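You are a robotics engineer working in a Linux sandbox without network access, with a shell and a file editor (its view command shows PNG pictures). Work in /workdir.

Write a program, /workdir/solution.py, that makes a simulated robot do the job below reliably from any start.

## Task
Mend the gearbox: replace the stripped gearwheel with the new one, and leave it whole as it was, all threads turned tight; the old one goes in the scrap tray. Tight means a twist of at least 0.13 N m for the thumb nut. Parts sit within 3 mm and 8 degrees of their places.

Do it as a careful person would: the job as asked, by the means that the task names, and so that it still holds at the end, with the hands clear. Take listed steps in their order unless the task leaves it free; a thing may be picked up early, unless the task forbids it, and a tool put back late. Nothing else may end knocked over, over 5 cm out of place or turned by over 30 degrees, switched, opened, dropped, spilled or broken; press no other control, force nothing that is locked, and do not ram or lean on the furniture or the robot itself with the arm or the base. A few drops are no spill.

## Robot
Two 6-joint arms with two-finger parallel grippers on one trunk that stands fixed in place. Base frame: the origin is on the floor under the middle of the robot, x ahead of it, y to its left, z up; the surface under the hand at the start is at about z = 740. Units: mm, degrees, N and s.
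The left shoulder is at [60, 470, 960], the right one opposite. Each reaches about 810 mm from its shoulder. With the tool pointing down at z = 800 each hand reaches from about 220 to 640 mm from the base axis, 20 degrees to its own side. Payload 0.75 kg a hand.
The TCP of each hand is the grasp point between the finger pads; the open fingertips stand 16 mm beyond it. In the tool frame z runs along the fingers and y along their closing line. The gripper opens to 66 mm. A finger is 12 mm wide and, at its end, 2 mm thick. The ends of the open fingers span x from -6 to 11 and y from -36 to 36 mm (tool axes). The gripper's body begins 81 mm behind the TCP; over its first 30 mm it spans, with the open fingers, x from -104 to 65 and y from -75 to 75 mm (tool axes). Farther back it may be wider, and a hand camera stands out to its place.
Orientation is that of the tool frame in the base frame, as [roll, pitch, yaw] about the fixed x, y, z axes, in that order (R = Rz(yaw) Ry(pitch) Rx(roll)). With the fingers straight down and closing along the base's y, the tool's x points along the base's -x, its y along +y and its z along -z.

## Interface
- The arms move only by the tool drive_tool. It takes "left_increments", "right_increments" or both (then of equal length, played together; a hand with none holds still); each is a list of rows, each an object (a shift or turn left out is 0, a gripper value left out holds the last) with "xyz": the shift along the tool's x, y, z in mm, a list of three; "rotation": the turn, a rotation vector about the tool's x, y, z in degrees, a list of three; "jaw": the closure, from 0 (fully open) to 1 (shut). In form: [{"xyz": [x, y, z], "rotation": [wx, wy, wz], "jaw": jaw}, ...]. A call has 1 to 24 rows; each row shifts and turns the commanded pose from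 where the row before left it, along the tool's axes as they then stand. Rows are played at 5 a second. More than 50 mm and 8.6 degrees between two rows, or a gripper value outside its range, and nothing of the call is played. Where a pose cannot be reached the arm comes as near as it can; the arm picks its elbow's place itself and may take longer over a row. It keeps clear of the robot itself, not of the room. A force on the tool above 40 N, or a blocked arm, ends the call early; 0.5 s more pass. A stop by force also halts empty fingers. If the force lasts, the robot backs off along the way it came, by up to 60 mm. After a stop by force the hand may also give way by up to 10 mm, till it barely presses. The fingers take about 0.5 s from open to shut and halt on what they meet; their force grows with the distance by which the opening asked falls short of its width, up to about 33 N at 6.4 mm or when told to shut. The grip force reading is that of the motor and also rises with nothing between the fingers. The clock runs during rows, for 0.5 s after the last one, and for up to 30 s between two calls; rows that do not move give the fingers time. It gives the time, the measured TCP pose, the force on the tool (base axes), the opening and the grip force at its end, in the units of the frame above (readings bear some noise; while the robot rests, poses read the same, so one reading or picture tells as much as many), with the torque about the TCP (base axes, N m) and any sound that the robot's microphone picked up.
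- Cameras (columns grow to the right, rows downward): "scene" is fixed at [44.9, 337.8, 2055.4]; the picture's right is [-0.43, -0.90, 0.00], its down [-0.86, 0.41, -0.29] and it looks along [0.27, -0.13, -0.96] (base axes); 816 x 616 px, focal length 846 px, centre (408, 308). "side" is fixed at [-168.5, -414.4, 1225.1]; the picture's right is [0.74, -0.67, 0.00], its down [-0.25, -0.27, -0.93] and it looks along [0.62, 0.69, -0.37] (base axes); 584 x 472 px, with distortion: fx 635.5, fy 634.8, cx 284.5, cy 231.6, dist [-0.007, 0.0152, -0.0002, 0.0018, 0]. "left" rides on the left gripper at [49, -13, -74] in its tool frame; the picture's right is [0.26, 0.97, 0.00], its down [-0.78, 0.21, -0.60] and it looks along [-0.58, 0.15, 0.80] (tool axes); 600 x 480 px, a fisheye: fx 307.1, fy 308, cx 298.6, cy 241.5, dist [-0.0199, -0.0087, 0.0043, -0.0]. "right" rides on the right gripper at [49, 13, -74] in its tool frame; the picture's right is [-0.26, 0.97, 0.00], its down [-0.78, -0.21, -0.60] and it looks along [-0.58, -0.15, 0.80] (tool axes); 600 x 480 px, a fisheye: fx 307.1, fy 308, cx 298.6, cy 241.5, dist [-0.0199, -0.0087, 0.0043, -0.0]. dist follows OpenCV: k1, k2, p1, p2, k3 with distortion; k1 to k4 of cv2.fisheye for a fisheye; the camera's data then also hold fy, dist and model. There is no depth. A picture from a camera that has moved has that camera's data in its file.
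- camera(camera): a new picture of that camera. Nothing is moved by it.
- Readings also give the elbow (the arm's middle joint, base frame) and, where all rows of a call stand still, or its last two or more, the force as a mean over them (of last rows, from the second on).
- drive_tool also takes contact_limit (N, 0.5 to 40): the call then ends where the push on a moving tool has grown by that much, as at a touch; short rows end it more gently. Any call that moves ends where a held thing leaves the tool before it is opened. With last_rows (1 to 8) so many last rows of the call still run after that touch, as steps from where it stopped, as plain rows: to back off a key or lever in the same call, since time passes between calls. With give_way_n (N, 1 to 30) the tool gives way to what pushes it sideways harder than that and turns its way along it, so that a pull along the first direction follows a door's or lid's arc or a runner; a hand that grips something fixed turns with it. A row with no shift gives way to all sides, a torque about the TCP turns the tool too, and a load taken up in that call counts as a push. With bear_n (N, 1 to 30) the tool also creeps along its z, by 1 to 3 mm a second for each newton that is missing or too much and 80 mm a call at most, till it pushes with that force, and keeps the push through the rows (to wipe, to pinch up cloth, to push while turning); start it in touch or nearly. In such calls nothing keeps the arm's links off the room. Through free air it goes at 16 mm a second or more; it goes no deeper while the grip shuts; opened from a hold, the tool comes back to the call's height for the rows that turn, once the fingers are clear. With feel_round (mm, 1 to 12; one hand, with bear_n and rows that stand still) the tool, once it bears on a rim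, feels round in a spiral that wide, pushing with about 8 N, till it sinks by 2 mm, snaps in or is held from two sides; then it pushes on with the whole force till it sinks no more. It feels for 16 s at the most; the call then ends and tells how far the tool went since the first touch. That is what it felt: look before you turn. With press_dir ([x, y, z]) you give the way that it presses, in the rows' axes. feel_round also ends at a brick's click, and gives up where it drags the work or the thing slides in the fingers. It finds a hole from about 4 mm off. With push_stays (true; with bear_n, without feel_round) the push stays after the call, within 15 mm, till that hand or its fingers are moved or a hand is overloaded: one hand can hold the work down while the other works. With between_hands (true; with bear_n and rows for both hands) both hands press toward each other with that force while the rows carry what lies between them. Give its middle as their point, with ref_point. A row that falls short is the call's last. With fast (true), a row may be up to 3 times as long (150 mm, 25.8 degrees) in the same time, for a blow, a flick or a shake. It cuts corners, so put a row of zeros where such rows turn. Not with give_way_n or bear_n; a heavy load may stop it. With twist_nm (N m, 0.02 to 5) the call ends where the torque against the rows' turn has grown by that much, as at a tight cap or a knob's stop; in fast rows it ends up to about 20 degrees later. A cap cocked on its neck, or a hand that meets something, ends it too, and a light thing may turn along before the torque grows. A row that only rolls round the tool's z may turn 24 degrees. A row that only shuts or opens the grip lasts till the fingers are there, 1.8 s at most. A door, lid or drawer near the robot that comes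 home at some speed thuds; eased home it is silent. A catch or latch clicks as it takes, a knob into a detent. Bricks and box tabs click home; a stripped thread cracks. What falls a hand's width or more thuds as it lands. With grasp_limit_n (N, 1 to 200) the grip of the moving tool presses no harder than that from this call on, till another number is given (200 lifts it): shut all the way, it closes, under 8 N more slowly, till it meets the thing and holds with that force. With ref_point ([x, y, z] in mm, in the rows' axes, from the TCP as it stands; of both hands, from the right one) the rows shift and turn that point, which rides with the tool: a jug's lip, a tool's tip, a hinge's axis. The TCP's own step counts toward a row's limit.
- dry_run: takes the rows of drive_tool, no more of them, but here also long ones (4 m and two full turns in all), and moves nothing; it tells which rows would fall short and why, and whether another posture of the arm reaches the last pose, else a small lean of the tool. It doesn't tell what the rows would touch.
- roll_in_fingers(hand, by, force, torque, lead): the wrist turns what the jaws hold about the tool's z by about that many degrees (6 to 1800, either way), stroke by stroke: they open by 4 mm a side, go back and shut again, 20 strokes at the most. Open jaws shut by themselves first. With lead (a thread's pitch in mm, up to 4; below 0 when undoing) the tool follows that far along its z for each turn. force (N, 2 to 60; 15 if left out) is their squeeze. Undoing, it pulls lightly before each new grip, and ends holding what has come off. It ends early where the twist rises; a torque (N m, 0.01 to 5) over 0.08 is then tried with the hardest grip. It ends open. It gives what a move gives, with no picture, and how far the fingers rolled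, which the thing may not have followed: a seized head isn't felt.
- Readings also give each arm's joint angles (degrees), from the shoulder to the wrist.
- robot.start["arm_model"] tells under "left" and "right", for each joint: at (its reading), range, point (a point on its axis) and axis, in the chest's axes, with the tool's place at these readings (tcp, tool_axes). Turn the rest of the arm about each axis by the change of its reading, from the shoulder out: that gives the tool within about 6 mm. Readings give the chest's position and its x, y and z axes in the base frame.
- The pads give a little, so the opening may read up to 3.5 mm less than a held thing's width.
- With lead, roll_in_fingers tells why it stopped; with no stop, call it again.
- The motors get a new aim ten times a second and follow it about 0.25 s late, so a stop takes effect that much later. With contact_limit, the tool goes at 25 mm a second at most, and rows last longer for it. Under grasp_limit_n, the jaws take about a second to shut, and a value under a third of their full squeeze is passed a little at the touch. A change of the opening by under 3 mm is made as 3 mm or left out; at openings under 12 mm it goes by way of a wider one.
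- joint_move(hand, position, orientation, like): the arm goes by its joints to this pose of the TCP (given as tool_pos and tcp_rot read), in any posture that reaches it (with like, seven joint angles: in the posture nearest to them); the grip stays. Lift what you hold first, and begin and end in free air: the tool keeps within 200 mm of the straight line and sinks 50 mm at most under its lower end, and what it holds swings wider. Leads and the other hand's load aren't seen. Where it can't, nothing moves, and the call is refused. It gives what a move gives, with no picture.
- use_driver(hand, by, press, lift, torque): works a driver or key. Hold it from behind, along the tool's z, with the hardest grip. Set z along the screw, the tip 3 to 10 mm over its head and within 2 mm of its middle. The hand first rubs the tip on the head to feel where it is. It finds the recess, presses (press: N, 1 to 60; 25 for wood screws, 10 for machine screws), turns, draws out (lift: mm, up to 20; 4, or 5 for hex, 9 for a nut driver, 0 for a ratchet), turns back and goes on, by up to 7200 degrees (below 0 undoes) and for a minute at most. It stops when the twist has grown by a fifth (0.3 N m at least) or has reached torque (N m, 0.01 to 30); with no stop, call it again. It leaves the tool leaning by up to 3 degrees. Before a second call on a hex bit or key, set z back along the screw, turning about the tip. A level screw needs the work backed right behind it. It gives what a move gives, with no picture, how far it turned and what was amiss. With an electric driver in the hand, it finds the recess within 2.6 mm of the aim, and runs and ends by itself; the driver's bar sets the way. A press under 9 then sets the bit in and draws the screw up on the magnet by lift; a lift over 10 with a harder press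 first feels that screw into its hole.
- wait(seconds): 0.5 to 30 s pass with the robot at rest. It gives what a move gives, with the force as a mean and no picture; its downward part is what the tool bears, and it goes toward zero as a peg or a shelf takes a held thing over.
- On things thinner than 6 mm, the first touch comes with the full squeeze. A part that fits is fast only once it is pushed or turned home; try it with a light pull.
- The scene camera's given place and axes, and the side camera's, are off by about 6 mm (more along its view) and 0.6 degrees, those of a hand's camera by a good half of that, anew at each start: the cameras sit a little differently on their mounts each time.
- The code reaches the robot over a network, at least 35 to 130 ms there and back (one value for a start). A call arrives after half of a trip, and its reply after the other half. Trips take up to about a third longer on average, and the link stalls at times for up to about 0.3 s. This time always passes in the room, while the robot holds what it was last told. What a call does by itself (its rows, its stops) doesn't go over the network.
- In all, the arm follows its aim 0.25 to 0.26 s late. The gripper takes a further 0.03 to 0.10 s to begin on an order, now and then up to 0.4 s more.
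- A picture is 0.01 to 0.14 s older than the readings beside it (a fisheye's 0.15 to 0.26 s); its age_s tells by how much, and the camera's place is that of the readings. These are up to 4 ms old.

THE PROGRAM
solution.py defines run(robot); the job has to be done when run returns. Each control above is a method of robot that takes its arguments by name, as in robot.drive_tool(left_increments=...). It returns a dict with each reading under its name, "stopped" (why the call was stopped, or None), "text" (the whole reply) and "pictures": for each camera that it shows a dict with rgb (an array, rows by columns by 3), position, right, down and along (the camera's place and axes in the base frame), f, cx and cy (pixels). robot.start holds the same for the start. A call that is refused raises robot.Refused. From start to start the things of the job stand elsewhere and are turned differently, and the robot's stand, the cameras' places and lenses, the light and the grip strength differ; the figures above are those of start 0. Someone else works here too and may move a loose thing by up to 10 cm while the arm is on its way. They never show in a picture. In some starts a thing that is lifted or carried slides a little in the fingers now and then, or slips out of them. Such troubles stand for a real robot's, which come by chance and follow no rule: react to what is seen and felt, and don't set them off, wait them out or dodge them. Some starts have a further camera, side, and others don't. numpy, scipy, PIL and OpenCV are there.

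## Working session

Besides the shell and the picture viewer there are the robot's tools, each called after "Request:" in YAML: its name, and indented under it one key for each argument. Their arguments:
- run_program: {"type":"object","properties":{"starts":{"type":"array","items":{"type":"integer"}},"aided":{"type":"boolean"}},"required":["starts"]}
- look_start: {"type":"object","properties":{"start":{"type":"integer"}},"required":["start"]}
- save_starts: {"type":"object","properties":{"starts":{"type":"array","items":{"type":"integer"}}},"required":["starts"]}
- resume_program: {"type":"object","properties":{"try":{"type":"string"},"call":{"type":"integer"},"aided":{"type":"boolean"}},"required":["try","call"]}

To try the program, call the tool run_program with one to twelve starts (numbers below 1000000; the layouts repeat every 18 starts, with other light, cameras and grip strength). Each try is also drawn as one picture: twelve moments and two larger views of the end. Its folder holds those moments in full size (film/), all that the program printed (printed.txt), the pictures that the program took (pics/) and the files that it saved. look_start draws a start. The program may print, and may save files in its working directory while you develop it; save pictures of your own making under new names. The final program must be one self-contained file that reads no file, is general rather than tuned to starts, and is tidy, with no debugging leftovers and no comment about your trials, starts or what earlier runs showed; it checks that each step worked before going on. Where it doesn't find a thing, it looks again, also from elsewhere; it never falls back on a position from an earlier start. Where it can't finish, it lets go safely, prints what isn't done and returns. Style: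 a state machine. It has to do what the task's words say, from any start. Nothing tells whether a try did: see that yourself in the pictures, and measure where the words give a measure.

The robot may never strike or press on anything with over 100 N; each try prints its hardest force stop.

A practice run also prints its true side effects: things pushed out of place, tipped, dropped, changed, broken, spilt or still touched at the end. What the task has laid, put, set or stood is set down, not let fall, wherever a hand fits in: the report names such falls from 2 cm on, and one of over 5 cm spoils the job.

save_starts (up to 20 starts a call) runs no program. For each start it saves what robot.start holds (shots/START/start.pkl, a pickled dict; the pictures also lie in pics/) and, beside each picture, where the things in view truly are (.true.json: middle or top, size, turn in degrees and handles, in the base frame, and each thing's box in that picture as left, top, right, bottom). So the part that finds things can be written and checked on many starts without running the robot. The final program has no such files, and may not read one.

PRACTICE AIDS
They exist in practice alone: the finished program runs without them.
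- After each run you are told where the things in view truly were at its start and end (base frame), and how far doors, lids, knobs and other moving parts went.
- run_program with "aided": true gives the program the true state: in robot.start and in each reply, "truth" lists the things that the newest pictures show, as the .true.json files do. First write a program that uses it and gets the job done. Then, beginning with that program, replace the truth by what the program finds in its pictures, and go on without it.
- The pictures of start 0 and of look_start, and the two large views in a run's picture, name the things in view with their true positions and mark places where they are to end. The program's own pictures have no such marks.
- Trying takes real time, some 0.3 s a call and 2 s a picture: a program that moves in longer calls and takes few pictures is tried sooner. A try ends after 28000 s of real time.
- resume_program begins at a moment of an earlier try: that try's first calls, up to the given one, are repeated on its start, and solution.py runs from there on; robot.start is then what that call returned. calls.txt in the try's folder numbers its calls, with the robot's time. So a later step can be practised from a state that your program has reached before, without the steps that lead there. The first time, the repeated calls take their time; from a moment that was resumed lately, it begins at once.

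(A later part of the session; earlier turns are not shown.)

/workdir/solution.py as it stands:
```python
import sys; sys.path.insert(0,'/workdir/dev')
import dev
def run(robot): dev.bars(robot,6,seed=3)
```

Request:
run_program:
  starts: [0,1,2,3,5,7,11,12,13,15]
  aided: true

```text
start 0: the program ran to its end; ended at 792 s after 432 calls; force stops 0; side effects: gb bridge was dropped, not set down; picture: runs/059_start0/film.png
truly, at the start (base frame, mm): gearbox bed middle [357.0, 122.0, 799.0], turned -65.0 degrees; idler gear middle [350.0, 137.0, 809.0], turned -65.0 degrees; gearwheel middle [414.0, 327.0, 757.0], turned 135.0 degrees; bearing bar middle [357.0, 122.0, 831.0], turned -65.0 degrees; thumb nut middle [330.0, 178.0, 843.0], turned -65.0 degrees; thumb nut middle [383.0, 66.0, 843.0], turned -65.0 degrees; stripped gearwheel middle [364.0, 106.0, 817.0], turned -65.0 degrees; scrap top [445.0, -42.0, 753.0], turned 149.0 degrees; scrap tray middle [445.0, -42.0, 760.0], turned 149.0 degrees; gearbox work board middle [388.0, 107.0, 744.0], turned -81.0 degrees; blue club t-shirt middle [514.0, -415.0, 775.0], its own corners (two of the hem, then the upper outer ends) [[539.0, -474.0, 741.0], [491.0, -424.0, 741.0], [525.0, -309.0, 741.0], [553.0, -390.0, 741.0]], the middle of its top edge [536.0, -399.0, 817.0], 17% lying open
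truly, at the end (base frame, mm): gearbox bed middle [354.0, 121.0, 799.0], turned -66.0 degrees; idler gear middle [348.0, 136.0, 809.0], turned -66.0 degrees; gearwheel middle [406.0, 330.0, 757.0], turned 135.0 degrees; bearing bar middle [354.0, 468.0, 745.0], turned 0.0 degrees; thumb nut middle [472.0, 409.0, 747.0], turned -156.0 degrees; thumb nut middle [536.0, 405.0, 747.0], turned -115.0 degrees; stripped gearwheel middle [361.0, 105.0, 817.0], turned -59.0 degrees; scrap top [445.0, -42.0, 753.0], turned 149.0 degrees; blue club t-shirt middle [514.0, -415.0, 775.0], its own corners (two of the hem, then the upper outer ends) [[539.0, -474.0, 741.0], [491.0, -424.0, 741.0], [525.0, -309.0, 741.0], [553.0, -390.0, 741.0]], the middle of its top edge [536.0, -399.0, 817.0], 17% lying open; gearbox work board middle [389.0, 107.0, 744.0], turned -81.0 degrees; tape measure middle [700.0, 604.0, 773.0], turned -115.0 degrees; gearbox leaflet middle [704.0, 207.0, 873.0], turned -97.0 degrees; enamel mug middle [800.0, 514.0, 780.0], turned -40.0 degrees
0 [([379.0, 224.0, 754.0], 0)] -> [([362.0, 477.0, 745.0], 0)] 31 calls
1 [([347.0, 216.0, 754.0], 0)] -> [([357.0, 469.0, 745.0], 0)] 29 calls
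2 [([455.0, 258.0, 754.0], 0)] -> [([356.0, 468.0, 745.0], 0)] 29 calls
before drop: the bearing bar is not where it was
4 [([271.0, 120.0, 781.0], 30)] -> [([355.0, 469.0, 745.0], 0)] 40 calls
5 [([450.0, 302.0, 754.0], 0)] -> [([354.0, 468.0, 745.0], 0)] 29 calls

start 1: the program ran to its end; ended at 1289 s after 740 calls; force stops 3, the hardest at 42 N; side effects: gb bridge was dropped, not set down; picture: runs/059_start1/film.png
truly, at the start (base frame, mm): gearbox bed middle [343.0, 23.0, 799.0], turned -62.0 degrees; idler gear middle [335.0, 38.0, 809.0], turned -62.0 degrees; gearwheel middle [495.0, 170.0, 753.0], turned -170.0 degrees; bearing bar middle [343.0, 23.0, 831.0], turned -62.0 degrees; thumb nut middle [314.0, 78.0, 843.0], turned -62.0 degrees; thumb nut middle [372.0, -32.0, 843.0], turned -62.0 degrees; stripped gearwheel middle [351.0, 8.0, 817.0], turned -62.0 degrees; scrap top [419.0, -137.0, 753.0], turned -113.0 degrees; scrap tray middle [419.0, -137.0, 760.0], turned -113.0 degrees; gearbox work board middle [389.0, 4.0, 744.0], turned -78.0 degrees; gearbox leaflet middle [719.0, -9.0, 873.0], turned -91.0 degrees
truly, at the end (base frame, mm): gearbox bed middle [301.0, 48.0, 799.0], turned -66.0 degrees; idler gear middle [295.0, 63.0, 809.0], turned -68.0 degrees; gearwheel middle [497.0, 410.0, 748.0], turned -82.0 degrees; bearing bar middle [355.0, 447.0, 745.0], turned 12.0 degrees; thumb nut middle [447.0, 320.0, 753.0], turned -81.0 degrees; thumb nut middle [436.0, 591.0, 747.0], turned -5.0 degrees; stripped gearwheel middle [308.0, 32.0, 817.0], turned -68.0 degrees; scrap top [417.0, -140.0, 753.0], turned -113.0 degrees; blue club t-shirt middle [514.0, -465.0, 775.0], its own corners (two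 of the hem, then the upper outer ends) [[538.0, -525.0, 741.0], [491.0, -474.0, 741.0], [525.0, -359.0, 741.0], [553.0, -440.0, 741.0]], the middle of its top edge [536.0, -449.0, 817.0], 17% lying open; tape measure middle [700.0, 554.0, 773.0], turned -115.0 degrees; scrap tray middle [417.0, -140.0, 760.0], turned -113.0 degrees; enamel mug middle [800.0, 464.0, 780.0], turned -40.0 degrees
0 [([370.0, 120.0, 754.0], 0)] -> [([371.0, 416.0, 745.0], 0)] 31 calls
While taking the bearing bar off: the fingers have missed the bearing bar.
While taking the bearing bar off: the fingers have missed the bearing bar.
!! 326 stopped in row 6 (left hand): the force on the tool passed its limit at 42 N (the readings []
While taking the bearing bar off: the left arm was stopped: stopped in row 6 (left hand): the force on the tool passed its limit at 42 N (the readings are from after the stop); the commanded pose is now the measured one.
!! 341 stopped in row 5 (left hand): the force on the tool passed its limit at 41 N (the readings []
While taking the bearing bar off: the left arm was stopped: stopped in row 5 (left hand): the force on the tool passed its limit at 41 N (the readings are from after the stop); the commanded pose is now the measured one.
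1 [([372.0, 97.0, 754.0], 0)] -> [([354.0, 413.0, 745.0], 0)] 112 calls
!! 415 stopped in row 5 (left hand): the force on the tool passed its limit at 40 N (the readings []
While taking the bearing bar off: the left arm was stopped: stopped in row 5 (left hand): the force on the tool passed its limit at 40 N (the readings are from after the stop); the commanded pose is now the measured one.
2 [([366.0, 304.0, 745.0], 0)] -> [([357.0, 417.0, 745.0], 0)] 44 calls
3 [([333.0, 131.0, 754.0], 0)] -> [([350.0, 446.0, 745.0], 0)] 52 calls
!! 558 stopped in row 4 (left hand): the held thing left the tool; the commanded pose is now the  []
While taking the bearing bar off: the left arm was stopped: stopped in row 4 (left hand): the held thing left the tool; the commanded pose is now the measured one.
4 [([350.0, 145.0, 754.0], 180)] -> [] 59 calls
While taking the bearing bar off: the fingers have missed the bearing bar.
While taking the bearing bar off: the bearing bar stood on a narrow side.
5 [([416.0, 268.0, 745.0], 180)] -> [([355.0, 447.0, 745.0], 0)] 122 calls

start 2: the program ran to its end; ended at 1151 s after 637 calls; force stops 1, the hardest at 51 N; side effects: gb bridge was dropped, not set down; picture: runs/059_start2/film.png
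truly, at the start (base frame, mm): gearbox bed middle [351.0, 24.0, 799.0], turned -75.0 degrees; idler gear middle [346.0, 41.0, 809.0], turned -75.0 degrees; gearwheel middle [490.0, 141.0, 757.0], turned -158.0 degrees; bearing bar middle [351.0, 24.0, 831.0], turned -75.0 degrees; thumb nut middle [334.0, 84.0, 843.0], turned -75.0 degrees; thumb nut middle [367.0, -35.0, 843.0], turned -75.0 degrees; stripped gearwheel middle [355.0, 8.0, 817.0], turned -75.0 degrees; scrap top [417.0, -156.0, 753.0], turned -91.0 degrees; scrap tray middle [417.0, -156.0, 760.0], turned -91.0 degrees; gearbox work board middle [381.0, 13.0, 744.0], turned -91.0 degrees
truly, at the end (base frame, mm): gearbox bed middle [329.0, 64.0, 799.0], turned -76.0 degrees; idler gear middle [325.0, 81.0, 809.0], turned -76.0 degrees; gearwheel middle [491.0, 141.0, 757.0], turned -158.0 degrees; bearing bar middle [364.0, 411.0, 745.0], turned -8.0 degrees; thumb nut middle [418.0, 305.0, 747.0], turned -10.0 degrees; thumb nut middle [300.0, 315.0, 747.0], turned -75.0 degrees; stripped gearwheel middle [333.0, 47.0, 817.0], turned -78.0 degrees; scrap top [417.0, -156.0, 753.0], turned -91.0 degrees; blue club t-shirt middle [464.0, -465.0, 775.0], its own corners (two of the hem, then the upper outer ends) [[488.0, -525.0, 741.0], [441.0, -474.0, 741.0], [475.0, -359.0, 741.0], [503.0, -440.0, 741.0]], the middle of its top edge [486.0, -449.0, 817.0], 17% lying open; tape measure middle [650.0, 554.0, 773.0], turned -115.0 degrees; enamel mug middle [750.0, 464.0, 780.0], turned -40.0 degrees; gearbox work board middle [381.0, 13.0, 744.0], turned -91.0 degrees; scrap tray middle [417.0, -156.0, 760.0], turned -91.0 degrees; gearbox leaflet middle [665.0, 92.0, 873.0], turned -95.0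 degrees; glue bottle middle [770.0, 564.0, 827.0], turned -80.0 degrees
!! 105 stopped in row 16 (left hand): the held thing left the tool; the commanded pose is now the ['heard: thud']
While taking the thumb nuts off: the left arm was stopped: stopped in row 16 (left hand): the held thing left the tool; the commanded pose is now the measured one.
0 [([367.0, 153.0, 754.0], 180)] -> [([368.0, 413.0, 745.0], 180)] 29 calls
1 [([379.0, 152.0, 754.0], 180)] -> [] 29 calls
2 [([397.0, 218.0, 754.0], 180)] -> [([371.0, 414.0, 745.0], 180)] 30 calls
While taking the bearing bar off: the bearing bar stood on a narrow side.
While taking the bearing bar off: the bearing bar stood on a narrow side.
While taking the bearing bar off: the bearing bar stood on a narrow side.
While taking the bearing bar off: the bearing bar stood on a narrow side.
While taking the bearing bar off: the bearing bar stood on a narrow side.
While taking the bearing bar off: the fingers have missed the bearing bar.
3 [([423.0, 115.0, 760.0], 90)] -> [([373.0, 411.0, 745.0], 0)] 205 calls
!! 575 stopped in row 5 (left hand): the force on the tool passed its limit at 51 N (the readings []
before drop: the left arm was stopped: stopped in row 5 (left hand): the force on the tool passed its limit at 51 N (the readings are from after the stop); the commanded pose is now the measured one
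5 [([446.0, 226.0, 754.0], 0)] -> [([364.0, 411.0, 745.0], 0)] 34 calls

start 3: the program ran to its end; ended at 980 s after 547 calls; force stops 0; side effects: gb bridge was dropped, not set down; picture: runs/059_start3/film.png
truly, at the start (base frame, mm): gearbox bed middle [337.0, 58.0, 799.0], turned -82.0 degrees; idler gear middle [335.0, 75.0, 809.0], turned -82.0 degrees; gearwheel middle [460.0, 145.0, 757.0], turned 149.0 degrees; bearing bar middle [337.0, 58.0, 831.0], turned -82.0 degrees; thumb nut middle [329.0, 120.0, 843.0], turned -82.0 degrees; thumb nut middle [346.0, -3.0, 843.0], turned -82.0 degrees; stripped gearwheel middle [340.0, 42.0, 817.0], turned -82.0 degrees; scrap top [417.0, -159.0, 753.0], turned 156.0 degrees; scrap tray middle [417.0, -159.0, 760.0], turned 156.0 degrees; gearbox work board middle [391.0, -10.0, 744.0], turned -82.0 degrees; gearbox leaflet middle [702.0, 39.0, 873.0], turned -95.0 degrees
truly, at the end (base frame, mm): gearbox bed middle [328.0, 67.0, 799.0], turned -83.0 degrees; idler gear middle [326.0, 84.0, 809.0], turned -85.0 degrees; gearwheel middle [470.0, 151.0, 757.0], turned 152.0 degrees; bearing bar middle [355.0, 419.0, 745.0], turned 170.0 degrees; thumb nut middle [419.0, 280.0, 753.0], turned -105.0 degrees; thumb nut middle [286.0, 323.0, 747.0], turned -111.0 degrees; stripped gearwheel middle [330.0, 50.0, 817.0], turned -85.0 degrees; scrap top [417.0, -159.0, 753.0], turned 156.0 degrees; blue club t-shirt middle [464.0, -465.0, 775.0], its own corners (two of the hem, then the upper outer ends) [[488.0, -525.0, 741.0], [441.0, -474.0, 741.0], [475.0, -359.0, 741.0], [503.0, -440.0, 741.0]], the middle of its top edge [486.0, -449.0, 817.0], 17% lying open; tape measure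 middle [650.0, 554.0, 773.0], turned -115.0 degrees; enamel mug middle [750.0, 464.0, 780.0], turned -40.0 degrees; scrap tray middle [417.0, -159.0, 760.0], turned 156.0 degrees; gearbox work board middle [391.0, -10.0, 744.0], turned -82.0 degrees; glue bottle middle [770.0, 564.0, 827.0], turned -80.0 degrees
0 [([384.0, 100.0, 793.0], 33)] -> [([355.0, 421.0, 745.0], 0)] 30 calls
1 [([421.0, 197.0, 760.0], 12)] -> [([353.0, 419.0, 745.0], 0)] 35 calls
!! 335 stopped in row 4 (left hand): the held thing left the tool; the commanded pose is now the  []
While taking the bearing bar off: the left arm was stopped: stopped in row 4 (left hand): the held thing left the tool; the commanded pose is now the measured one.
2 [([381.0, 259.0, 751.0], 5)] -> [([357.0, 420.0, 745.0], 0)] 53 calls
!! 415 stopped in row 7 (left hand): the held thing left the tool; the commanded pose is now the  []
While taking the bearing bar off: the left arm was stopped: stopped in row 7 (left hand): the held thing left the tool; the commanded pose is now the measured one.
3 [([387.0, 116.0, 787.0], 27)] -> [([354.0, 419.0, 745.0], 0)] 66 calls
4 [([312.0, 218.0, 753.0], 15)] -> [([357.0, 417.0, 745.0], 0)] 29 calls
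5 [([391.0, 327.0, 745.0], 0)] -> [([355.0, 419.0, 745.0], 0)] 29 calls

start 5: the program ran to its end; ended at 1559 s after 767 calls; force stops 1, the hardest at 44 N; side effects: gb bridge was dropped, not set down; picture: runs/059_start5/film.png
truly, at the start (base frame, mm): gearbox bed middle [422.0, 58.0, 799.0], turned -128.0 degrees; idler gear middle [433.0, 71.0, 809.0], turned -128.0 degrees; gearwheel middle [489.0, 256.0, 757.0], turned -156.0 degrees; bearing bar middle [422.0, 58.0, 831.0], turned -128.0 degrees; thumb nut middle [460.0, 107.0, 843.0], turned -128.0 degrees; thumb nut middle [385.0, 9.0, 843.0], turned -128.0 degrees; stripped gearwheel middle [412.0, 44.0, 817.0], turned -128.0 degrees; scrap top [472.0, -118.0, 753.0], turned -108.0 degrees; gearbox work board middle [402.0, 26.0, 744.0], turned -90.0 degrees; scrap tray middle [472.0, -118.0, 760.0], turned -108.0 degrees; gearbox leaflet middle [653.0, 168.0, 873.0], turned -90.0 degrees
truly, at the end (base frame, mm): gearbox bed middle [410.0, 71.0, 799.0], turned -128.0 degrees; idler gear middle [420.0, 84.0, 809.0], turned -128.0 degrees; gearwheel middle [492.0, 267.0, 754.0], turned -151.0 degrees; bearing bar middle [394.0, 472.0, 745.0], turned 62.0 degrees; thumb nut middle [503.0, 358.0, 747.0], turned 81.0 degrees; thumb nut middle [491.0, 406.0, 747.0], turned 166.0 degrees; stripped gearwheel middle [399.0, 58.0, 817.0], turned -129.0 degrees; scrap top [472.0, -118.0, 753.0], turned -108.0 degrees; blue club t-shirt middle [464.0, -465.0, 775.0], its own corners (two of the hem, then the upper outer ends) [[489.0, -525.0, 741.0], [441.0, -474.0, 741.0], [475.0, -359.0, 741.0], [503.0, -440.0, 741.0]], the middle of its top edge [486.0, -449.0, 817.0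], 17% lying open; tape measure middle [650.0, 554.0, 773.0], turned -115.0 degrees; gearbox leaflet middle [653.0, 168.0, 873.0], turned -90.0 degrees; enamel mug middle [750.0, 464.0, 780.0], turned -40.0 degrees; gearbox work board middle [402.0, 26.0, 744.0], turned -90.0 degrees; glue bottle middle [770.0, 564.0, 827.0], turned -80.0 degrees
0 [([488.0, 48.0, 754.0], 0)] -> [([340.0, 435.0, 745.0], 0)] 32 calls
before drop: the bearing bar is not where it was
2 [([440.0, 292.0, 751.0], 5)] -> [([344.0, 434.0, 745.0], 0)] 29 calls
!! 424 stopped in row 6 (left hand): the force on the tool passed its limit at 44 N (the readings []
While taking the bearing bar off: the left arm was stopped: stopped in row 6 (left hand): the force on the tool passed its limit at 44 N (the readings are from after the stop); the commanded pose is now the measured one.
While taking the bearing bar off: the left arm does not find the bearing bar within its reach.
While fetching a part with the other arm: the right arm does not find the bearing bar within its reach.
While taking the bearing bar off: the bearing bar stood on a narrow side.
3 [([441.0, 108.0, 819.0], 90)] -> [([345.0, 433.0, 745.0], 180)] 344 calls
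4 [([490.0, 142.0, 754.0], 180)] -> [([381.0, 450.0, 745.0], 180)] 30 calls
5 [([452.0, 215.0, 754.0], 180)] -> [([394.0, 472.0, 745.0], 180)] 29 calls

start 7: the program ran to its end; ended at 1262 s after 645 calls; force stops 0; side effects: gb bridge was dropped, not set down; picture: runs/059_start7/film.png
truly, at the start (base frame, mm): gearbox bed middle [347.0, 99.0, 799.0], turned -55.0 degrees; idler gear middle [337.0, 112.0, 809.0], turned -55.0 degrees; gearwheel middle [501.0, 230.0, 757.0], turned -21.0 degrees; bearing bar middle [347.0, 99.0, 831.0], turned -55.0 degrees; thumb nut middle [311.0, 149.0, 843.0], turned -55.0 degrees; thumb nut middle [383.0, 48.0, 843.0], turned -55.0 degrees; stripped gearwheel middle [357.0, 85.0, 817.0], turned -55.0 degrees; scrap top [341.0, -84.0, 753.0], turned 92.0 degrees; scrap tray middle [341.0, -84.0, 760.0], turned 92.0 degrees; gearbox work board middle [352.0, 70.0, 744.0], turned -101.0 degrees; gearbox leaflet middle [696.0, 15.0, 873.0], turned -96.0 degrees
truly, at the end (base frame, mm): gearbox bed middle [347.0, 100.0, 799.0], turned -54.0 degrees; idler gear middle [337.0, 113.0, 809.0], turned -59.0 degrees; gearwheel middle [510.0, 229.0, 755.0], turned -25.0 degrees; bearing bar middle [363.0, 426.0, 745.0], turned -8.0 degrees; thumb nut middle [462.0, 342.0, 747.0], turned -149.0 degrees; thumb nut middle [492.0, 403.0, 747.0], turned -125.0 degrees; stripped gearwheel middle [357.0, 86.0, 817.0], turned -60.0 degrees; scrap top [341.0, -84.0, 753.0], turned 92.0 degrees; blue club t-shirt middle [464.0, -465.0, 775.0], its own corners (two of the hem, then the upper outer ends) [[488.0, -525.0, 741.0], [441.0, -474.0, 741.0], [475.0, -359.0, 741.0], [503.0, -440.0, 741.0]],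 the middle of its top edge [486.0, -449.0, 817.0], 17% lying open; tape measure middle [650.0, 554.0, 773.0], turned -115.0 degrees; gearbox work board middle [352.0, 70.0, 744.0], turned -101.0 degrees; enamel mug middle [750.0, 464.0, 780.0], turned -40.0 degrees; glue bottle middle [770.0, 564.0, 827.0], turned -80.0 degrees
0 [([388.0, 186.0, 754.0], 0)] -> [([372.0, 425.0, 745.0], 0)] 29 calls
1 [([377.0, 207.0, 754.0], 0)] -> [([373.0, 424.0, 745.0], 0)] 31 calls
2 [([420.0, 227.0, 759.0], 4)] -> [([371.0, 425.0, 745.0], 0)] 30 calls
While taking the bearing bar off: the left arm does not find the bearing bar within its reach.
While fetching a part with the other arm: the right arm does not find the bearing bar within its reach.
3 [([363.0, 170.0, 795.0], 35)] -> [([365.0, 425.0, 745.0], 0)] 214 calls
4 [([367.0, 221.0, 754.0], 0)] -> [([365.0, 425.0, 745.0], 0)] 30 calls
5 [([411.0, 240.0, 754.0], 0)] -> [([363.0, 426.0, 745.0], 0)] 29 calls

start 11: the program ran to its end; ended at 927 s after 507 calls; force stops 0; side effects: gb bridge was dropped, not set down; picture: runs/059_start11/film.png
truly, at the start (base frame, mm): gearbox bed middle [407.0, 74.0, 799.0], turned -104.0 degrees; idler gear middle [411.0, 91.0, 809.0], turned -104.0 degrees; gearwheel middle [510.0, 122.0, 757.0], turned -79.0 degrees; bearing bar middle [406.0, 74.0, 831.0], turned -104.0 degrees; thumb nut middle [422.0, 134.0, 843.0], turned -104.0 degrees; thumb nut middle [391.0, 14.0, 843.0], turned -104.0 degrees; stripped gearwheel middle [402.0, 58.0, 817.0], turned -104.0 degrees; scrap top [459.0, -111.0, 753.0], turned -93.0 degrees; scrap tray middle [459.0, -111.0, 760.0], turned -93.0 degrees; gearbox work board middle [428.0, 59.0, 744.0], turned -93.0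 degrees; blue club t-shirt middle [514.0, -415.0, 775.0], its own corners (two of the hem, then the upper outer ends) [[538.0, -475.0, 741.0], [491.0, -424.0, 741.0], [525.0, -309.0, 741.0], [553.0, -390.0, 741.0]], the middle of its top edge [536.0, -399.0, 817.0], 17% lying open
truly, at the end (base frame, mm): gearbox bed middle [381.0, 80.0, 799.0], turned -106.0 degrees; idler gear middle [385.0, 96.0, 809.0], turned -106.0 degrees; gearwheel middle [510.0, 122.0, 757.0], turned -79.0 degrees; bearing bar middle [362.0, 408.0, 745.0], turned -9.0 degrees; thumb nut middle [490.0, 394.0, 747.0], turned -123.0 degrees; thumb nut middle [477.0, 462.0, 747.0], turned -104.0 degrees; stripped gearwheel middle [376.0, 64.0, 817.0], turned -106.0 degrees; scrap top [459.0, -111.0, 753.0], turned -93.0 degrees; blue club t-shirt middle [514.0, -415.0, 775.0], its own corners (two of the hem, then the upper outer ends) [[538.0, -475.0, 741.0], [491.0, -424.0, 741.0], [525.0, -309.0, 741.0], [553.0, -390.0, 741.0]], the middle of its top edge [536.0, -399.0, 817.0], 17% lying open; gearbox work board middle [428.0, 59.0, 744.0], turned -93.0 degrees; tape measure middle [700.0, 604.0, 773.0], turned -115.0 degrees; enamel mug middle [800.0, 514.0, 780.0], turned -40.0 degrees
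0 [([493.0, 89.0, 759.0], 5)] -> [([366.0, 411.0, 745.0], 0)] 30 calls
1 [([426.0, 195.0, 754.0], 0)] -> [([360.0, 408.0, 745.0], 0)] 30 calls
2 [([371.0, 248.0, 754.0], 0)] -> [([360.0, 408.0, 745.0], 0)] 30 calls
!! 378 stopped in row 5 (left hand): the held thing left the tool; the commanded pose is now the  ['heard: thud']
While taking the bearing bar off: the left arm was stopped: stopped in row 5 (left hand): the held thing left the tool; the commanded pose is now the measured one.
3 [([247.0, 85.0, 745.0], 0)] -> [([361.0, 408.0, 745.0], 0)] 57 calls
4 [([466.0, 161.0, 754.0], 0)] -> [([363.0, 406.0, 745.0], 0)] 29 calls
5 [([348.0, 255.0, 754.0], 0)] -> [([362.0, 408.0, 745.0], 0)] 30 calls

start 12: the program ran to its end; ended at 937 s after 508 calls; force stops 0; side effects: gb bridge was dropped, not set down; picture: runs/059_start12/film.png
truly, at the start (base frame, mm): gearbox bed middle [384.0, 77.0, 799.0], turned -83.0 degrees; idler gear middle [382.0, 94.0, 809.0], turned -83.0 degrees; gearwheel middle [411.0, 267.0, 757.0], turned 91.0 degrees; bearing bar middle [384.0, 77.0, 831.0], turned -83.0 degrees; thumb nut middle [377.0, 139.0, 843.0], turned -83.0 degrees; thumb nut middle [392.0, 15.0, 843.0], turned -83.0 degrees; stripped gearwheel middle [386.0, 60.0, 817.0], turned -83.0 degrees; scrap top [398.0, -131.0, 753.0], turned -100.0 degrees; scrap tray middle [398.0, -131.0, 760.0], turned -100.0 degrees; gearbox work board middle [389.0, 42.0, 744.0], turned -100.0 degrees; gearbox leaflet middle [671.0, 192.0, 873.0], turned -90.0 degrees; blue club t-shirt middle [464.0, -415.0, 775.0], its own corners (two of the hem, then the upper outer ends) [[488.0, -475.0, 741.0], [441.0, -424.0, 741.0], [475.0, -309.0, 741.0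], [503.0, -390.0, 741.0]], the middle of its top edge [486.0, -399.0, 817.0], 17% lying open
truly, at the end (base frame, mm): gearbox bed middle [370.0, 87.0, 799.0], turned -85.0 degrees; idler gear middle [369.0, 104.0, 809.0], turned -115.0 degrees; gearwheel middle [417.0, 263.0, 757.0], turned 61.0 degrees; bearing bar middle [359.0, 401.0, 745.0], turned 167.0 degrees; thumb nut middle [469.0, 329.0, 747.0], turned -108.0 degrees; thumb nut middle [494.0, 393.0, 747.0], turned -63.0 degrees; stripped gearwheel middle [372.0, 70.0, 817.0], turned -85.0 degrees; scrap top [399.0, -131.0, 753.0], turned -100.0 degrees; blue club t-shirt middle [464.0, -415.0, 775.0], its own corners (two of the hem, then the upper outer ends) [[488.0, -475.0, 741.0], [441.0, -424.0, 741.0], [475.0, -309.0, 741.0], [503.0, -390.0, 741.0]], the middle of its top edge [486.0, -399.0, 817.0], 17% lying open; tape measure middle [650.0, 604.0, 773.0], turned -115.0 degrees; gearbox work board middle [389.0, 41.0, 744.0], turned -100.0 degrees; gearbox leaflet middle [671.0, 192.0, 873.0], turned -90.0 degrees; enamel mug middle [750.0, 514.0, 780.0], turned -40.0 degrees; scrap tray middle [399.0, -131.0, 760.0], turned -100.0 degrees
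0 [([413.0, 205.0, 754.0], 0)] -> [([372.0, 409.0, 745.0], 0)] 29 calls
1 [([406.0, 211.0, 761.0], 6)] -> [([373.0, 412.0, 745.0], 0)] 28 calls
2 [([386.0, 297.0, 752.0], 6)] -> [([372.0, 402.0, 745.0], 0)] 35 calls
While taking the bearing bar off: the bearing bar stood on a narrow side.
3 [([434.0, 124.0, 760.0], 90)] -> [([360.0, 400.0, 745.0], 180)] 60 calls
4 [([259.0, 120.0, 755.0], 172)] -> [([361.0, 400.0, 745.0], 180)] 33 calls
5 [([359.0, 259.0, 754.0], 180)] -> [([359.0, 401.0, 745.0], 180)] 31 calls

start 13: the program ran to its end; ended at 909 s after 481 calls; force stops 0; side effects: gb bridge was dropped, not set down; picture: runs/059_start13/film.png
truly, at the start (base frame, mm): gearbox bed middle [386.0, -8.0, 799.0], turned -121.0 degrees; idler gear middle [395.0, 7.0, 809.0], turned -121.0 degrees; gearwheel middle [422.0, 205.0, 757.0], turned 141.0 degrees; bearing bar middle [386.0, -8.0, 831.0], turned -121.0 degrees; thumb nut middle [418.0, 46.0, 843.0], turned -121.0 degrees; thumb nut middle [354.0, -61.0, 843.0], turned -121.0 degrees; stripped gearwheel middle [377.0, -22.0, 817.0], turned -121.0 degrees; scrap top [395.0, -168.0, 753.0], turned 6.0 degrees; scrap tray middle [395.0, -168.0, 760.0], turned 6.0 degrees; gearbox work board middle [421.0, -19.0, 744.0], turned -91.0 degrees; blue club t-shirt middle [464.0, -465.0, 775.0], its own corners (two of the hem, then the upper outer ends) [[488.0, -525.0, 741.0], [441.0, -474.0, 741.0], [475.0, -359.0, 741.0], [503.0, -440.0, 741.0]], the middle of its top edge [486.0, -449.0, 817.0], 17% lying open; gearbox leaflet middle [684.0, 8.0, 873.0], turned -83.0 degrees
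truly, at the end (base frame, mm): gearbox bed middle [376.0, 50.0, 799.0], turned -134.0 degrees; idler gear middle [388.0, 62.0, 809.0], turned -135.0 degrees; gearwheel middle [420.0, 226.0, 754.0], turned 129.0 degrees; bearing bar middle [339.0, 384.0, 745.0], turned -16.0 degrees; thumb nut middle [438.0, 309.0, 747.0], turned 172.0 degrees; thumb nut middle [488.0, 419.0, 747.0], turned 166.0 degrees; stripped gearwheel middle [365.0, 38.0, 817.0], turned -134.0 degrees; scrap top [395.0, -168.0, 753.0], turned 6.0 degrees; blue club t-shirt middle [464.0, -465.0, 775.0], its own corners (two of the hem, then the upper outer ends) [[488.0, -525.0, 741.0], [441.0, -474.0, 741.0], [475.0, -359.0, 741.0], [503.0, -440.0, 741.0]], the middle of its top edge [486.0, -449.0, 817.0], 17% lying open; tape measure middle [650.0, 554.0, 773.0], turned -115.0 degrees; scrap tray middle [395.0, -168.0, 760.0], turned 6.0 degrees; enamel mug middle [750.0, 464.0, 780.0], turned -40.0 degrees; gearbox work board middle [421.0, -19.0, 744.0], turned -91.0 degrees
0 [([476.0, 77.0, 754.0], 180)] -> [] 30 calls
1 [([399.0, 156.0, 754.0], 180)] -> [([352.0, 399.0, 745.0], 180)] 30 calls
2 [([383.0, 292.0, 745.0], 180)] -> [([351.0, 401.0, 745.0], 180)] 35 calls
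3 [([472.0, 41.0, 783.0], 24)] -> [([343.0, 387.0, 745.0], 0)] 36 calls
4 [([364.0, 161.0, 754.0], 180)] -> [] 30 calls
5 [([369.0, 272.0, 745.0], 180)] -> [([339.0, 384.0, 745.0], 180)] 28 calls

start 15: the program ran to its end; ended at 999 s after 518 calls; force stops 0; side effects: gb bridge was dropped, not set down; picture: runs/059_start15/film.png
truly, at the start (base frame, mm): gearbox bed middle [348.0, 41.0, 799.0], turned -87.0 degrees; idler gear middle [347.0, 58.0, 809.0], turned -87.0 degrees; gearwheel middle [456.0, 52.0, 757.0], turned -11.0 degrees; bearing bar middle [348.0, 41.0, 831.0], turned -87.0 degrees; thumb nut middle [345.0, 102.0, 843.0], turned -87.0 degrees; thumb nut middle [351.0, -21.0, 843.0], turned -87.0 degrees; stripped gearwheel middle [349.0, 24.0, 817.0], turned -87.0 degrees; scrap top [373.0, -165.0, 753.0], turned -99.0 degrees; scrap tray middle [373.0, -165.0, 760.0], turned -99.0 degrees; gearbox work board middle [360.0, 7.0, 744.0], turned -99.0 degrees; gearbox leaflet middle [666.0, 25.0, 873.0], turned -99.0 degrees
truly, at the end (base frame, mm): gearbox bed middle [326.0, 60.0, 799.0], turned -90.0 degrees; idler gear middle [326.0, 77.0, 809.0], turned -84.0 degrees; gearwheel middle [497.0, 427.0, 748.0], turned 164.0 degrees; bearing bar middle [357.0, 421.0, 745.0], turned -9.0 degrees; thumb nut middle [406.0, 309.0, 747.0], turned -113.0 degrees; thumb nut middle [297.0, 317.0, 747.0], turned -79.0 degrees; stripped gearwheel middle [326.0, 43.0, 817.0], turned -91.0 degrees; scrap top [374.0, -165.0, 753.0], turned -99.0 degrees; blue club t-shirt middle [464.0, -465.0, 775.0], its own corners (two of the hem, then the upper outer ends) [[489.0, -525.0, 741.0], [441.0, -474.0, 741.0], [475.0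, -359.0, 741.0], [503.0, -440.0, 741.0]], the middle of its top edge [486.0, -449.0, 817.0], 17% lying open; tape measure middle [650.0, 554.0, 773.0], turned -115.0 degrees; enamel mug middle [750.0, 464.0, 780.0], turned -40.0 degrees; scrap tray middle [374.0, -165.0, 760.0], turned -99.0 degrees; gearbox work board middle [360.0, 7.0, 744.0], turned -99.0 degrees; glue bottle middle [770.0, 564.0, 827.0], turned -80.0 degrees
0 [([382.0, 153.0, 754.0], 0)] -> [([363.0, 417.0, 745.0], 0)] 30 calls
1 [([406.0, 125.0, 782.0], 157)] -> [] 43 calls
2 [([415.0, 245.0, 753.0], 174)] -> [] 30 calls
3 [([290.0, 209.0, 754.0], 0)] -> [([365.0, 422.0, 745.0], 0)] 40 calls
4 [([425.0, 141.0, 754.0], 0)] -> [([363.0, 418.0, 745.0], 0)] 29 calls
5 [([440.0, 239.0, 753.0], 8)] -> [([357.0, 421.0, 745.0], 0)] 30 calls
```

```bash
cd /workdir/runs; grep -n -B14 -A6 "!! 575" 059_start2/log.txt | cut -c1-230; echo ------; grep -n -B12 -A8 "!! 415" 059_start1/log.txt | cut -c1-260
```

```text
310-   closer 0.84 [-1.1   0.18 -0.57  0.16  0.45  0.11]
311-   grasp bearing bar 59.60 -18 [-1.   -0.23 -1.31 -1.79 -0.71  3.86]
312-   held 0.86 chg [ 0.92  0.18  0.33  0.98 -0.1  -2.19] at [-1.74  0.35 17.54] 21.10
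313-parking bearing bar [368.  420.1 740. ] 33.58
314-parking bearing bar [368.  420.1 740. ] 33.58
315-parking bearing bar [368.  420.1 740. ] 33.58
316-   held 0.80 chg [-0.06 -0.13  0.08  0.71 -0.02  0.07] at [-1.8   0.22 17.62] 21.10
317-   set down bearing bar -9.22 0 11.69 [ 2.43 -1.75 -1.45 -1.93 -0.26  1.15]
318-   spot bearing bar 0.80 [   1.06   -0.03   -2.9     0.33    0.06 -178.93]
319-   spot left thumb nut 0.77 [-118.4    10.78    0.09    0.53   -0.05  180.  ]
320-   spot right thumb nut 0.78 [  0.65  -0.79   0.49   0.34   1.97 179.99]
321-   grasp cost 8.08 0 [8]
322-   closer 0.84 [-1.15 -0.36  2.58 -0.02  0.82 -0.02]
323-   closer 0.82 [-1.65  0.46 -0.54  0.24  0.21 -0.03]
324:  !! 575 1048.00 stopped in row 5 (left hand): the force on the tool passed its limit at 51 N (the readings are from after the stop); the commanded pose is now the measured one []
325-TROUBLE before drop the left arm was stopped: stopped in row 5 (left hand): the force on the tool passed its limit at 51 N (the readings are from after the stop); the commanded pose is now the measured one
326-   spot bearing bar 0.80 [   0.91   -0.42   -1.15   -1.58    0.1  -179.89]
327-   spot right thumb nut 0.77 [  -0.75   -0.25   -0.5    -0.39   -1.97 -179.99]
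328-   grasp cost 38.10 0 [38]
329-   closer 0.83 [ 0.84  0.8   1.59  0.35  0.44 -0.19]
330-   closer 0.82 [ 0.09 -0.75  0.04 -0.02 -0.05  0.11]
------
227-   held 0.84 chg [-2.62 -0.1  -0.08 -0.7  -0.02  0.72] at [-0.1  -0.16 15.19] 21.30
228-   LOST bearing bar [368.53 324.9  888.5 ]
229-DROP bearing bar [374.58 325.88 899.  ] [([366.0, 304.0, 745.0], 0)]
230-== D2 call 403 clock 687.60
231-== REMOVE_BAR call 403 clock 687.60
232-   fallen bearing bar [(0.85, array([366., 324., 738.]), 7), (0.84, array([365., 323., 739.]), 2), (0.84, array([365., 323., 739.]), 1)]
233-   slanted 0.61 0.66 8.50
234-   spot left thumb nut 0.61 [  -8.11  -21.09   -1.84    0.12    0.44 -180.  ]
235-   fallen bearing bar [(0.88, array([362., 319., 738.]), 1), (0.88, array([362., 319., 738.]), 1), (0.88, array([362., 319., 738.]), 1)]
236-   grasp cost 10.11 0 [10]
237-   closer 0.87 [ 1.14 -0.36  1.3   0.56 -0.25  0.12]
238-   closer 0.83 [-0.86 -0.63 -0.67  0.16 -0.26 -0.19]
239:  !! 415 711.00 stopped in row 5 (left hand): the force on the tool passed its limit at 40 N (the readings are from after the stop); the commanded pose is now the measured one []
240-TROUBLE the left arm was stopped: stopped in row 5 (left hand): the force on the tool passed its limit at 40 N (the readings are from after the stop); the commanded pose is now the measured one
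241-== RECOVER call 416 clock 711.80
242-  TRUE [('gearbox bed', [301.0, 48.0, 799.0], -66.0, 0), ('gearwheel', [497.0, 410.0, 748.0], -82.0, 0), ('bearing bar', [373.0, 299.0, 745.0], -24.0, 0), ('thumb nut', [451.0, 284.0, 753.0], 96.0, 90), ('thumb nut', [436.0, 591.0, 747.0], -5.0, 0), ('stri
243-== REMOVE_BAR call 422 clock 718.30
244-   spot bearing bar 0.83 [  10.57    3.31   -1.25   -1.42    2.92 -179.  ]
245-   slanted 0.61 0.65 6.49
246-   spot left thumb nut 0.61 [ -10.92   11.4    -1.19   -0.1     0.64 -180.  ]
247-   grasp cost 37.14 0 [37]
```

```bash
cd /workdir/runs; awk '/== D1/,/== D2/' 059_start1/log.txt | cut -c1-200 | grep -v -E "^parking|TRUE" | head -60; echo -----;  awk '/== D3/,/== D5/' 059_start2/log.txt | cut -c1-200 | grep -E "TIP|TRUE|TROUBLE|grasp " | sed -e "s/.*('bearing bar'/bar/" | cut -c1-120
```

```text
== D1 call 267 clock 479.80
== REMOVE_BAR call 267 clock 479.80
   fallen bearing bar [(0.91, array([379., 115., 747.]), 2), (0.91, array([379., 115., 747.]), 2), (0.86, array([380., 115., 747.]), 8)]
   spot left thumb nut 0.77 [  -0.23    0.22    0.8    -0.24    1.92 -179.99]
   fallen bearing bar [(0.91, array([376., 113., 748.]), 1), (0.91, array([376., 113., 748.]), 1), (0.91, array([377., 113., 748.]), 1)]
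   grasp cost 280.08 -52 [308, 280, 295, 301, 305]
   closer 0.88 [-2.33 -1.89 -0.31  0.25 -0.36 -0.33]
   closer 0.89 [-1.12 -0.88  0.95 -0.13  0.   -0.04]
   grasp bearing bar -59.76 24 [12.65  3.76  8.23 -1.47 -0.41  3.4 ]
TROUBLE the fingers have missed the bearing bar
== RECOVER call 286 clock 517.60
== REMOVE_BAR call 292 clock 524.60
   spot bearing bar 0.80 [   6.8    -1.16   -2.07    1.87    0.83 -179.55]
   spot left thumb nut 0.77 [  0.    -1.04  -0.1   -0.24  -2.03 179.99]
   grasp cost 278.81 52 [305, 297, 314, 290, 279]
   closer 0.90 [-1.85 -1.27  2.48  0.52  0.32  0.05]
   closer 0.88 [-0.29  0.03  0.09  0.26  0.28 -0.11]
   grasp bearing bar -59.71 0 [10.89  3.91  9.69 -0.84 -0.6   0.19]
TROUBLE the fingers have missed the bearing bar
== RECOVER call 308 clock 551.40
== REMOVE_BAR call 314 clock 558.10
   spot bearing bar 0.82 [ -0.58  -1.3   -2.44  -3.12  -1.98 179.77]
   spot left thumb nut 0.77 [ -1.05  -2.44  -0.    -0.05  -2.36 179.98]
   grasp cost 311.02 52 [332, 322, 325, 320, 311]
   closer 0.89 [0.59 1.08 2.36 0.49 0.38 0.31]
   closer 0.84 [-0.88 -0.06  0.27  0.3   0.3  -0.04]
  !! 326 576.50 stopped in row 6 (left hand): the force on the tool passed its limit at 42 N (the readings are from after the stop); the commanded pose is now the measured one []
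TROUBLE the left arm was stopped: stopped in row 6 (left hand): the force on the tool passed its limit at 42 N (the readings are from after the stop); the commanded pose is now the measured one
== RECOVER call 327 clock 577.30
== REMOVE_BAR call 333 clock 583.80
   spot bearing bar 0.80 [  1.06   0.98  -3.86  -2.59  -1.89 179.79]
   spot left thumb nut 0.76 [  -0.51    1.39    0.52    0.16    2.7  -179.98]
   grasp cost 320.80 0 [321, 311, 329, 316, 340]
   closer 0.88 [-2.44 -3.03  4.11  0.63  0.18 -0.3 ]
   closer 0.86 [-1.04  0.36 -0.62  0.3   0.26  0.22]
  !! 341 595.20 stopped in row 5 (left hand): the force on the tool passed its limit at 41 N (the readings are from after the stop); the commanded pose is now the measured one []
TROUBLE the left arm was stopped: stopped in row 5 (left hand): the force on the tool passed its limit at 41 N (the readings are from after the stop); the commanded pose is now the measured one
== RECOVER call 342 clock 596.00
== REMOVE_BAR call 348 clock 602.50
   spot bearing bar 0.78 [   5.63    4.12   -3.66    2.05    2.05 -179.25]
   spot left thumb nut 0.77 [   1.85    2.42   -0.51    0.3     2.63 -179.98]
   grasp cost 299.19 28 [323, 301, 309, 299, 336]
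   closer 0.88 [-7.25 -6.96  6.26  0.17 -0.16 -0.97]
   closer 0.86 [ 2.06  2.69 -2.38  0.39 -0.15  0.44]
   grasp bearing bar -59.28 0 [-6.12 -4.36 -0.68  0.27 -0.08 -1.  ]
   held 0.80 chg [-0.02  0.69  0.93 -0.56 -0.32  2.8 ] at [28.51  0.77 16.13] 21.70
   held 0.83 chg [ 0.43 -0.55 -1.62  0.19  1.13 -0.55] at [28.94  0.23 14.51] 21.30
   set down bearing bar -67.41 0 2.70 [-3.33 -4.76 -1.7   0.46  1.52 -1.15]
   spot bearing bar 0.90 [  -1.83    1.28   -3.15   -0.95    0.12 -179.31]
   spot right thumb nut 0.84 [ -1.3   -2.02  -0.15  -0.12   1.24 180.  ]
   spot new gearwheel 0.82 [-1.2  -3.1  -0.84 -0.45  0.21  0.  ]
   grasp cost 9.81 0 [10]
   closer 0.88 [ 0.94 -2.6   1.29  0.11  0.9  -0.3 ]
   closer 0.86 [-0.68  1.83 -0.39 -0.01 -0.42  0.58]
   grasp bearing bar -68.81 0 [-1.07 -0.43 -1.4  -0.04 -0.36  0.28]
   held 0.84 chg [-2.62 -0.1  -0.08 -0.7  -0.02  0.72] at [-0.1  -0.16 15.19] 21.30
   LOST bearing bar [368.53 324.9  888.5 ]
DROP bearing bar [374.58 325.88 899.  ] [([366.0, 304.0, 745.0], 0)]
== D2 call 403 clock 687.60
-----
   TIP 57.48 18 38 165.52 [440.16 140.91 746.57]
   grasp bearing bar 57.48 18 [ 0.62 -0.79  0.78 -0.21 -0.22  0.07]
TROUBLE the bearing bar stood on a narrow side
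bar, [406.0, 136.0, 760.0], 57.0, 90), ('thumb nut', [418.0, 305.0, 747.0], -10.0, 
   TIP 235.07 12 38 130.38 [390.27 107.85 749.02]
   grasp bearing bar 235.07 12 [ 2.36 -0.72  2.92 -1.82 -3.46  3.58]
TROUBLE the bearing bar stood on a narrow side
bar, [416.0, 134.0, 760.0], 54.0, 90), ('thumb nut', [418.0, 305.0, 747.0], -10.0, 
   TIP 234.52 6 38 129.06 [418.36 141.77 747.99]
   grasp bearing bar 234.52 6 [ 0.59  0.82 -2.67 -0.59 -1.49  0.94]
TROUBLE the bearing bar stood on a narrow side
bar, [412.0, 144.0, 760.0], 54.0, 90), ('thumb nut', [418.0, 305.0, 747.0], -10.0, 
   TIP 54.42 0 38 118.66 [414.89 151.48 747.97]
   grasp bearing bar 54.42 0 [ 2.13 -1.71  6.09 -1.53 -2.61  1.29]
TROUBLE the bearing bar stood on a narrow side
bar, [408.0, 152.0, 760.0], 57.0, 90), ('thumb nut', [418.0, 305.0, 747.0], -10.0, 
   TIP 55.10 18 38 106.76 [427.67 180.07 747.62]
   grasp bearing bar 55.10 18 [ 1.52  1.27 -0.9  -1.22 -1.38 -0.41]
TROUBLE the bearing bar stood on a narrow side
bar, [416.0, 147.0, 754.0], 55.0, 0), ('thumb nut', [418.0, 305.0, 747.0], -10.0, 0
   grasp cost 22.34 0 [22, 66, 39, 34, 34]
   grasp bearing bar 55.38 0 [ 3.08 -3.22  9.38 -2.01 -1.29  1.39]
TROUBLE the fingers have missed the bearing bar
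bar, [423.0, 142.0, 754.0], 59.0, 0), ('thumb nut', [418.0, 305.0, 747.0], -10.0, 0
   grasp cost 68.67 0 [69]
   grasp bearing bar 59.60 -18 [-1.   -0.23 -1.31 -1.79 -0.71  3.86]
   grasp cost 8.08 0 [8]
TROUBLE before drop the left arm was stopped: stopped in row 5 (left hand): the force on the tool passed its limit at 51
   grasp cost 38.10 0 [38]
   grasp bearing bar -8.10 0 [ 0.94  0.27  2.65  0.89  1.74 -0.4 ]
```

```bash
cd /workdir/dev; python build.py; wc -l ../solution.py; cp ../solution.py cand_060.py; mkdir -p old/v060; cp p?_*.py old/v060/; diff cand_054.py cand_060.py
```

```text
/workdir/solution.py 2090 lines
2089 ../solution.py
761a762
> BAR_UNDERSIDE = [disc(hole.at[0], 0, 0, hole.half, 1, True) for hole in bar_solids()[1:]]
867c868,870
<     if not look.symmetry:
---
>     if look.symmetry:
>         looks.append(replace(look, half=(look.half[0], 6), top=look.top + 6))
>     else:
912a916,929
> def on_narrow_side(picture, solids, place, floor):
>     """Likely (pose, merit) pairs of the bar, should it stand on a narrow side with at least one end on the floor."""
>     def height(R):
>         return floor + np.abs(R[2, :2]) @ solids[0].half
> 
>     middle, eye, fits = np.array((0, 0, 5.0)), picture.pose[:3, 3], []
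>     sight = apply(place, middle) - eye
>     for slope in range(-24, 25, 12):
>         R = place[:3, :3] @ turn((0, slope, 0)) @ turn((90, 0, 0))
>         start = frame(R, eye + sight * (height(R) - eye[2]) / sight[2] - R @ middle)
>         fits.append(locate(picture, solids, start, (10, 3, 10, 2, 5, 6), (), 20))
>     return [(pose, merit) for pose, merit in fits if abs(apply(pose, middle)[2] - height(pose)) < 18]
> 
> 
1110c1127
<         self.bar = Part("bearing bar", bar_solids(), [], None, BAR_LOOK, 21.3, 4.5, 30, 0.0, BAR_SEAT, STUD_TOP)
---
>         self.bar = Part("bearing bar", bar_solids(), BAR_UNDERSIDE, None, BAR_LOOK, 21.3, 4.5, 30, 0.0, BAR_SEAT, STUD_TOP)
1116a1134
>         self.failed_grasps = []
1169c1187,1188
<         in_the_open = self.floor_at(point) == TABLE_TOP and arm.reach(point) < 520
---
>         loose_bar = not (part.round or part.mounted)
>         may_lean_far = (loose_bar or self.floor_at(point) == TABLE_TOP) and arm.reach(point) < 520
1171c1190
<         for lean in LEANS + STEEP_LEANS * bool(in_the_open):
---
>         for lean in LEANS + STEEP_LEANS * bool(may_lean_far):
1178,1180c1197,1202
<                     + min(ways_down(inv(pose) @ place, stances))[0]
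<                 if not part.round and not part.mounted:
<                     cost += self.awkwardness(arm, self.seat_of(part) @ inv(place) @ pose, part.width + 10, part)
---
>                     + min(ways_down(inv(pose) @ place, stances))[0] \
>                     + 30 * sum(norm(gap(pose, other)) < 20 for other in self.failed_grasps)
>                 if loose_bar:
>                     room = clearance(apply(pose, hand_points(part.width + 16)), [(self.gearbox(), self.box)])
>                     cost += self.awkwardness(arm, self.seat_of(part) @ inv(place) @ pose, part.width + 10, part) \
>                         + 10 * max(0.0, 9 - room)
1378c1400,1403
<         fits = [(pose, merit) for place in places[:4] for pose, merit in any_way_up(picture, part.solids, part.boss, place)
---
>         fits = [fit for place in places[:4] for fit in any_way_up(picture, part.solids, part.boss, place)]
>         if not part.round:
>             fits += [fit for place in places[:4] for fit in on_narrow_side(picture, part.solids, place, floors[0])]
>         fits = [(pose, merit) for pose, merit in fits
1382c1407
<         return seen if merit > GOOD_FIT + (0.25 if 45 < tilt_of(seen) < 135 else 0.1) else None
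---
>         return seen if merit > GOOD_FIT + (0.25 if part.round and 45 < tilt_of(seen) < 135 else 0.1) else None
1422c1447
<                 if tilt_of(inv(before) @ seen) < 15:
---
>                 if abs(wrap(tilt_of(inv(before) @ seen), 360 if part.round else 180)) < 15:
1463c1488
<     def close_on(self, arm, part, yaw, lean, squeeze):
---
>     def close_on(self, arm, part, yaw, lean, squeeze, off_centre=0.0):
1466c1491
<             place = self.place_of(part)
---
>             place = self.place_of(part) @ shift(off_centre)
1472a1498
>         self.failed_grasps.append(grasp())
1477a1504
>         self.failed_grasps.clear()
1507a1535,1537
>         elif not part.round and abs(part.pose[2, 1]) > 0.6:
>             self.tip_over(arm, part)
>             raise Trouble(f"the {part.name} stood on a narrow side")
1509a1540,1559
>     def tip_over(self, arm, part):
>         """Takes the bar by the edge that points up, tilts it past its balance and draws the fingers out."""
>         def tipped(pose, angle):
>             R = turn(angle * part.pose[:3, 0])
>             return raised(frame(R, foot - R @ foot) @ pose, 6)
> 
>         def cost(yaw, lean, angle):
>             pose = grasp_pose(edge.grip_point(part.pose), yaw, lean)
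>             return self.awkwardness(arm, pose, 28, part) + self.awkwardness(arm, tipped(pose, angle), 24, part)
> 
>         edge = replace(part, width=10.0, pinch_height=8.0)
>         foot = part.grip_point(part.pose) - (0, 0, part.width / 2)
>         yaw, lean, angle = min(itertools.product(self.yaws_for(arm, part, part.pose), LEANS, (-38, 38)),
>                                key=lambda choice: cost(*choice))
>         self.close_on(arm, edge, yaw, lean, part.squeeze)
>         end = tipped(arm.pose, angle)
>         arm.move(end, step=4, learn=False)
>         arm.open(24)
>         arm.move(end @ shift(z=-35), step=8)
> 
1511c1561,1565
<         cost, yaw, lean = self.choose_grasp(arm, part, self.place_of(part))
---
>         """Grips a part and lifts it. A bar that lies close to the gearbox may be taken nearer one of its ends."""
>         place = self.place_of(part)
>         hemmed_in = not (part.round or part.mounted) and clearance(place[None, :3, 3], [(self.gearbox(), self.box)]) < 70
>         choices = [(*self.choose_grasp(arm, part, place @ shift(x)), x) for x in (0,) + (-52, -28, 28, 52) * bool(hemmed_in)]
>         cost, yaw, lean, off_centre = min(choices, key=lambda choice: choice[0] + 0.2 * abs(choice[3]))
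1514c1568
<         self.close_on(arm, part, yaw, lean, part.squeeze)
---
>         self.close_on(arm, part, yaw, lean, part.squeeze, off_centre)
```

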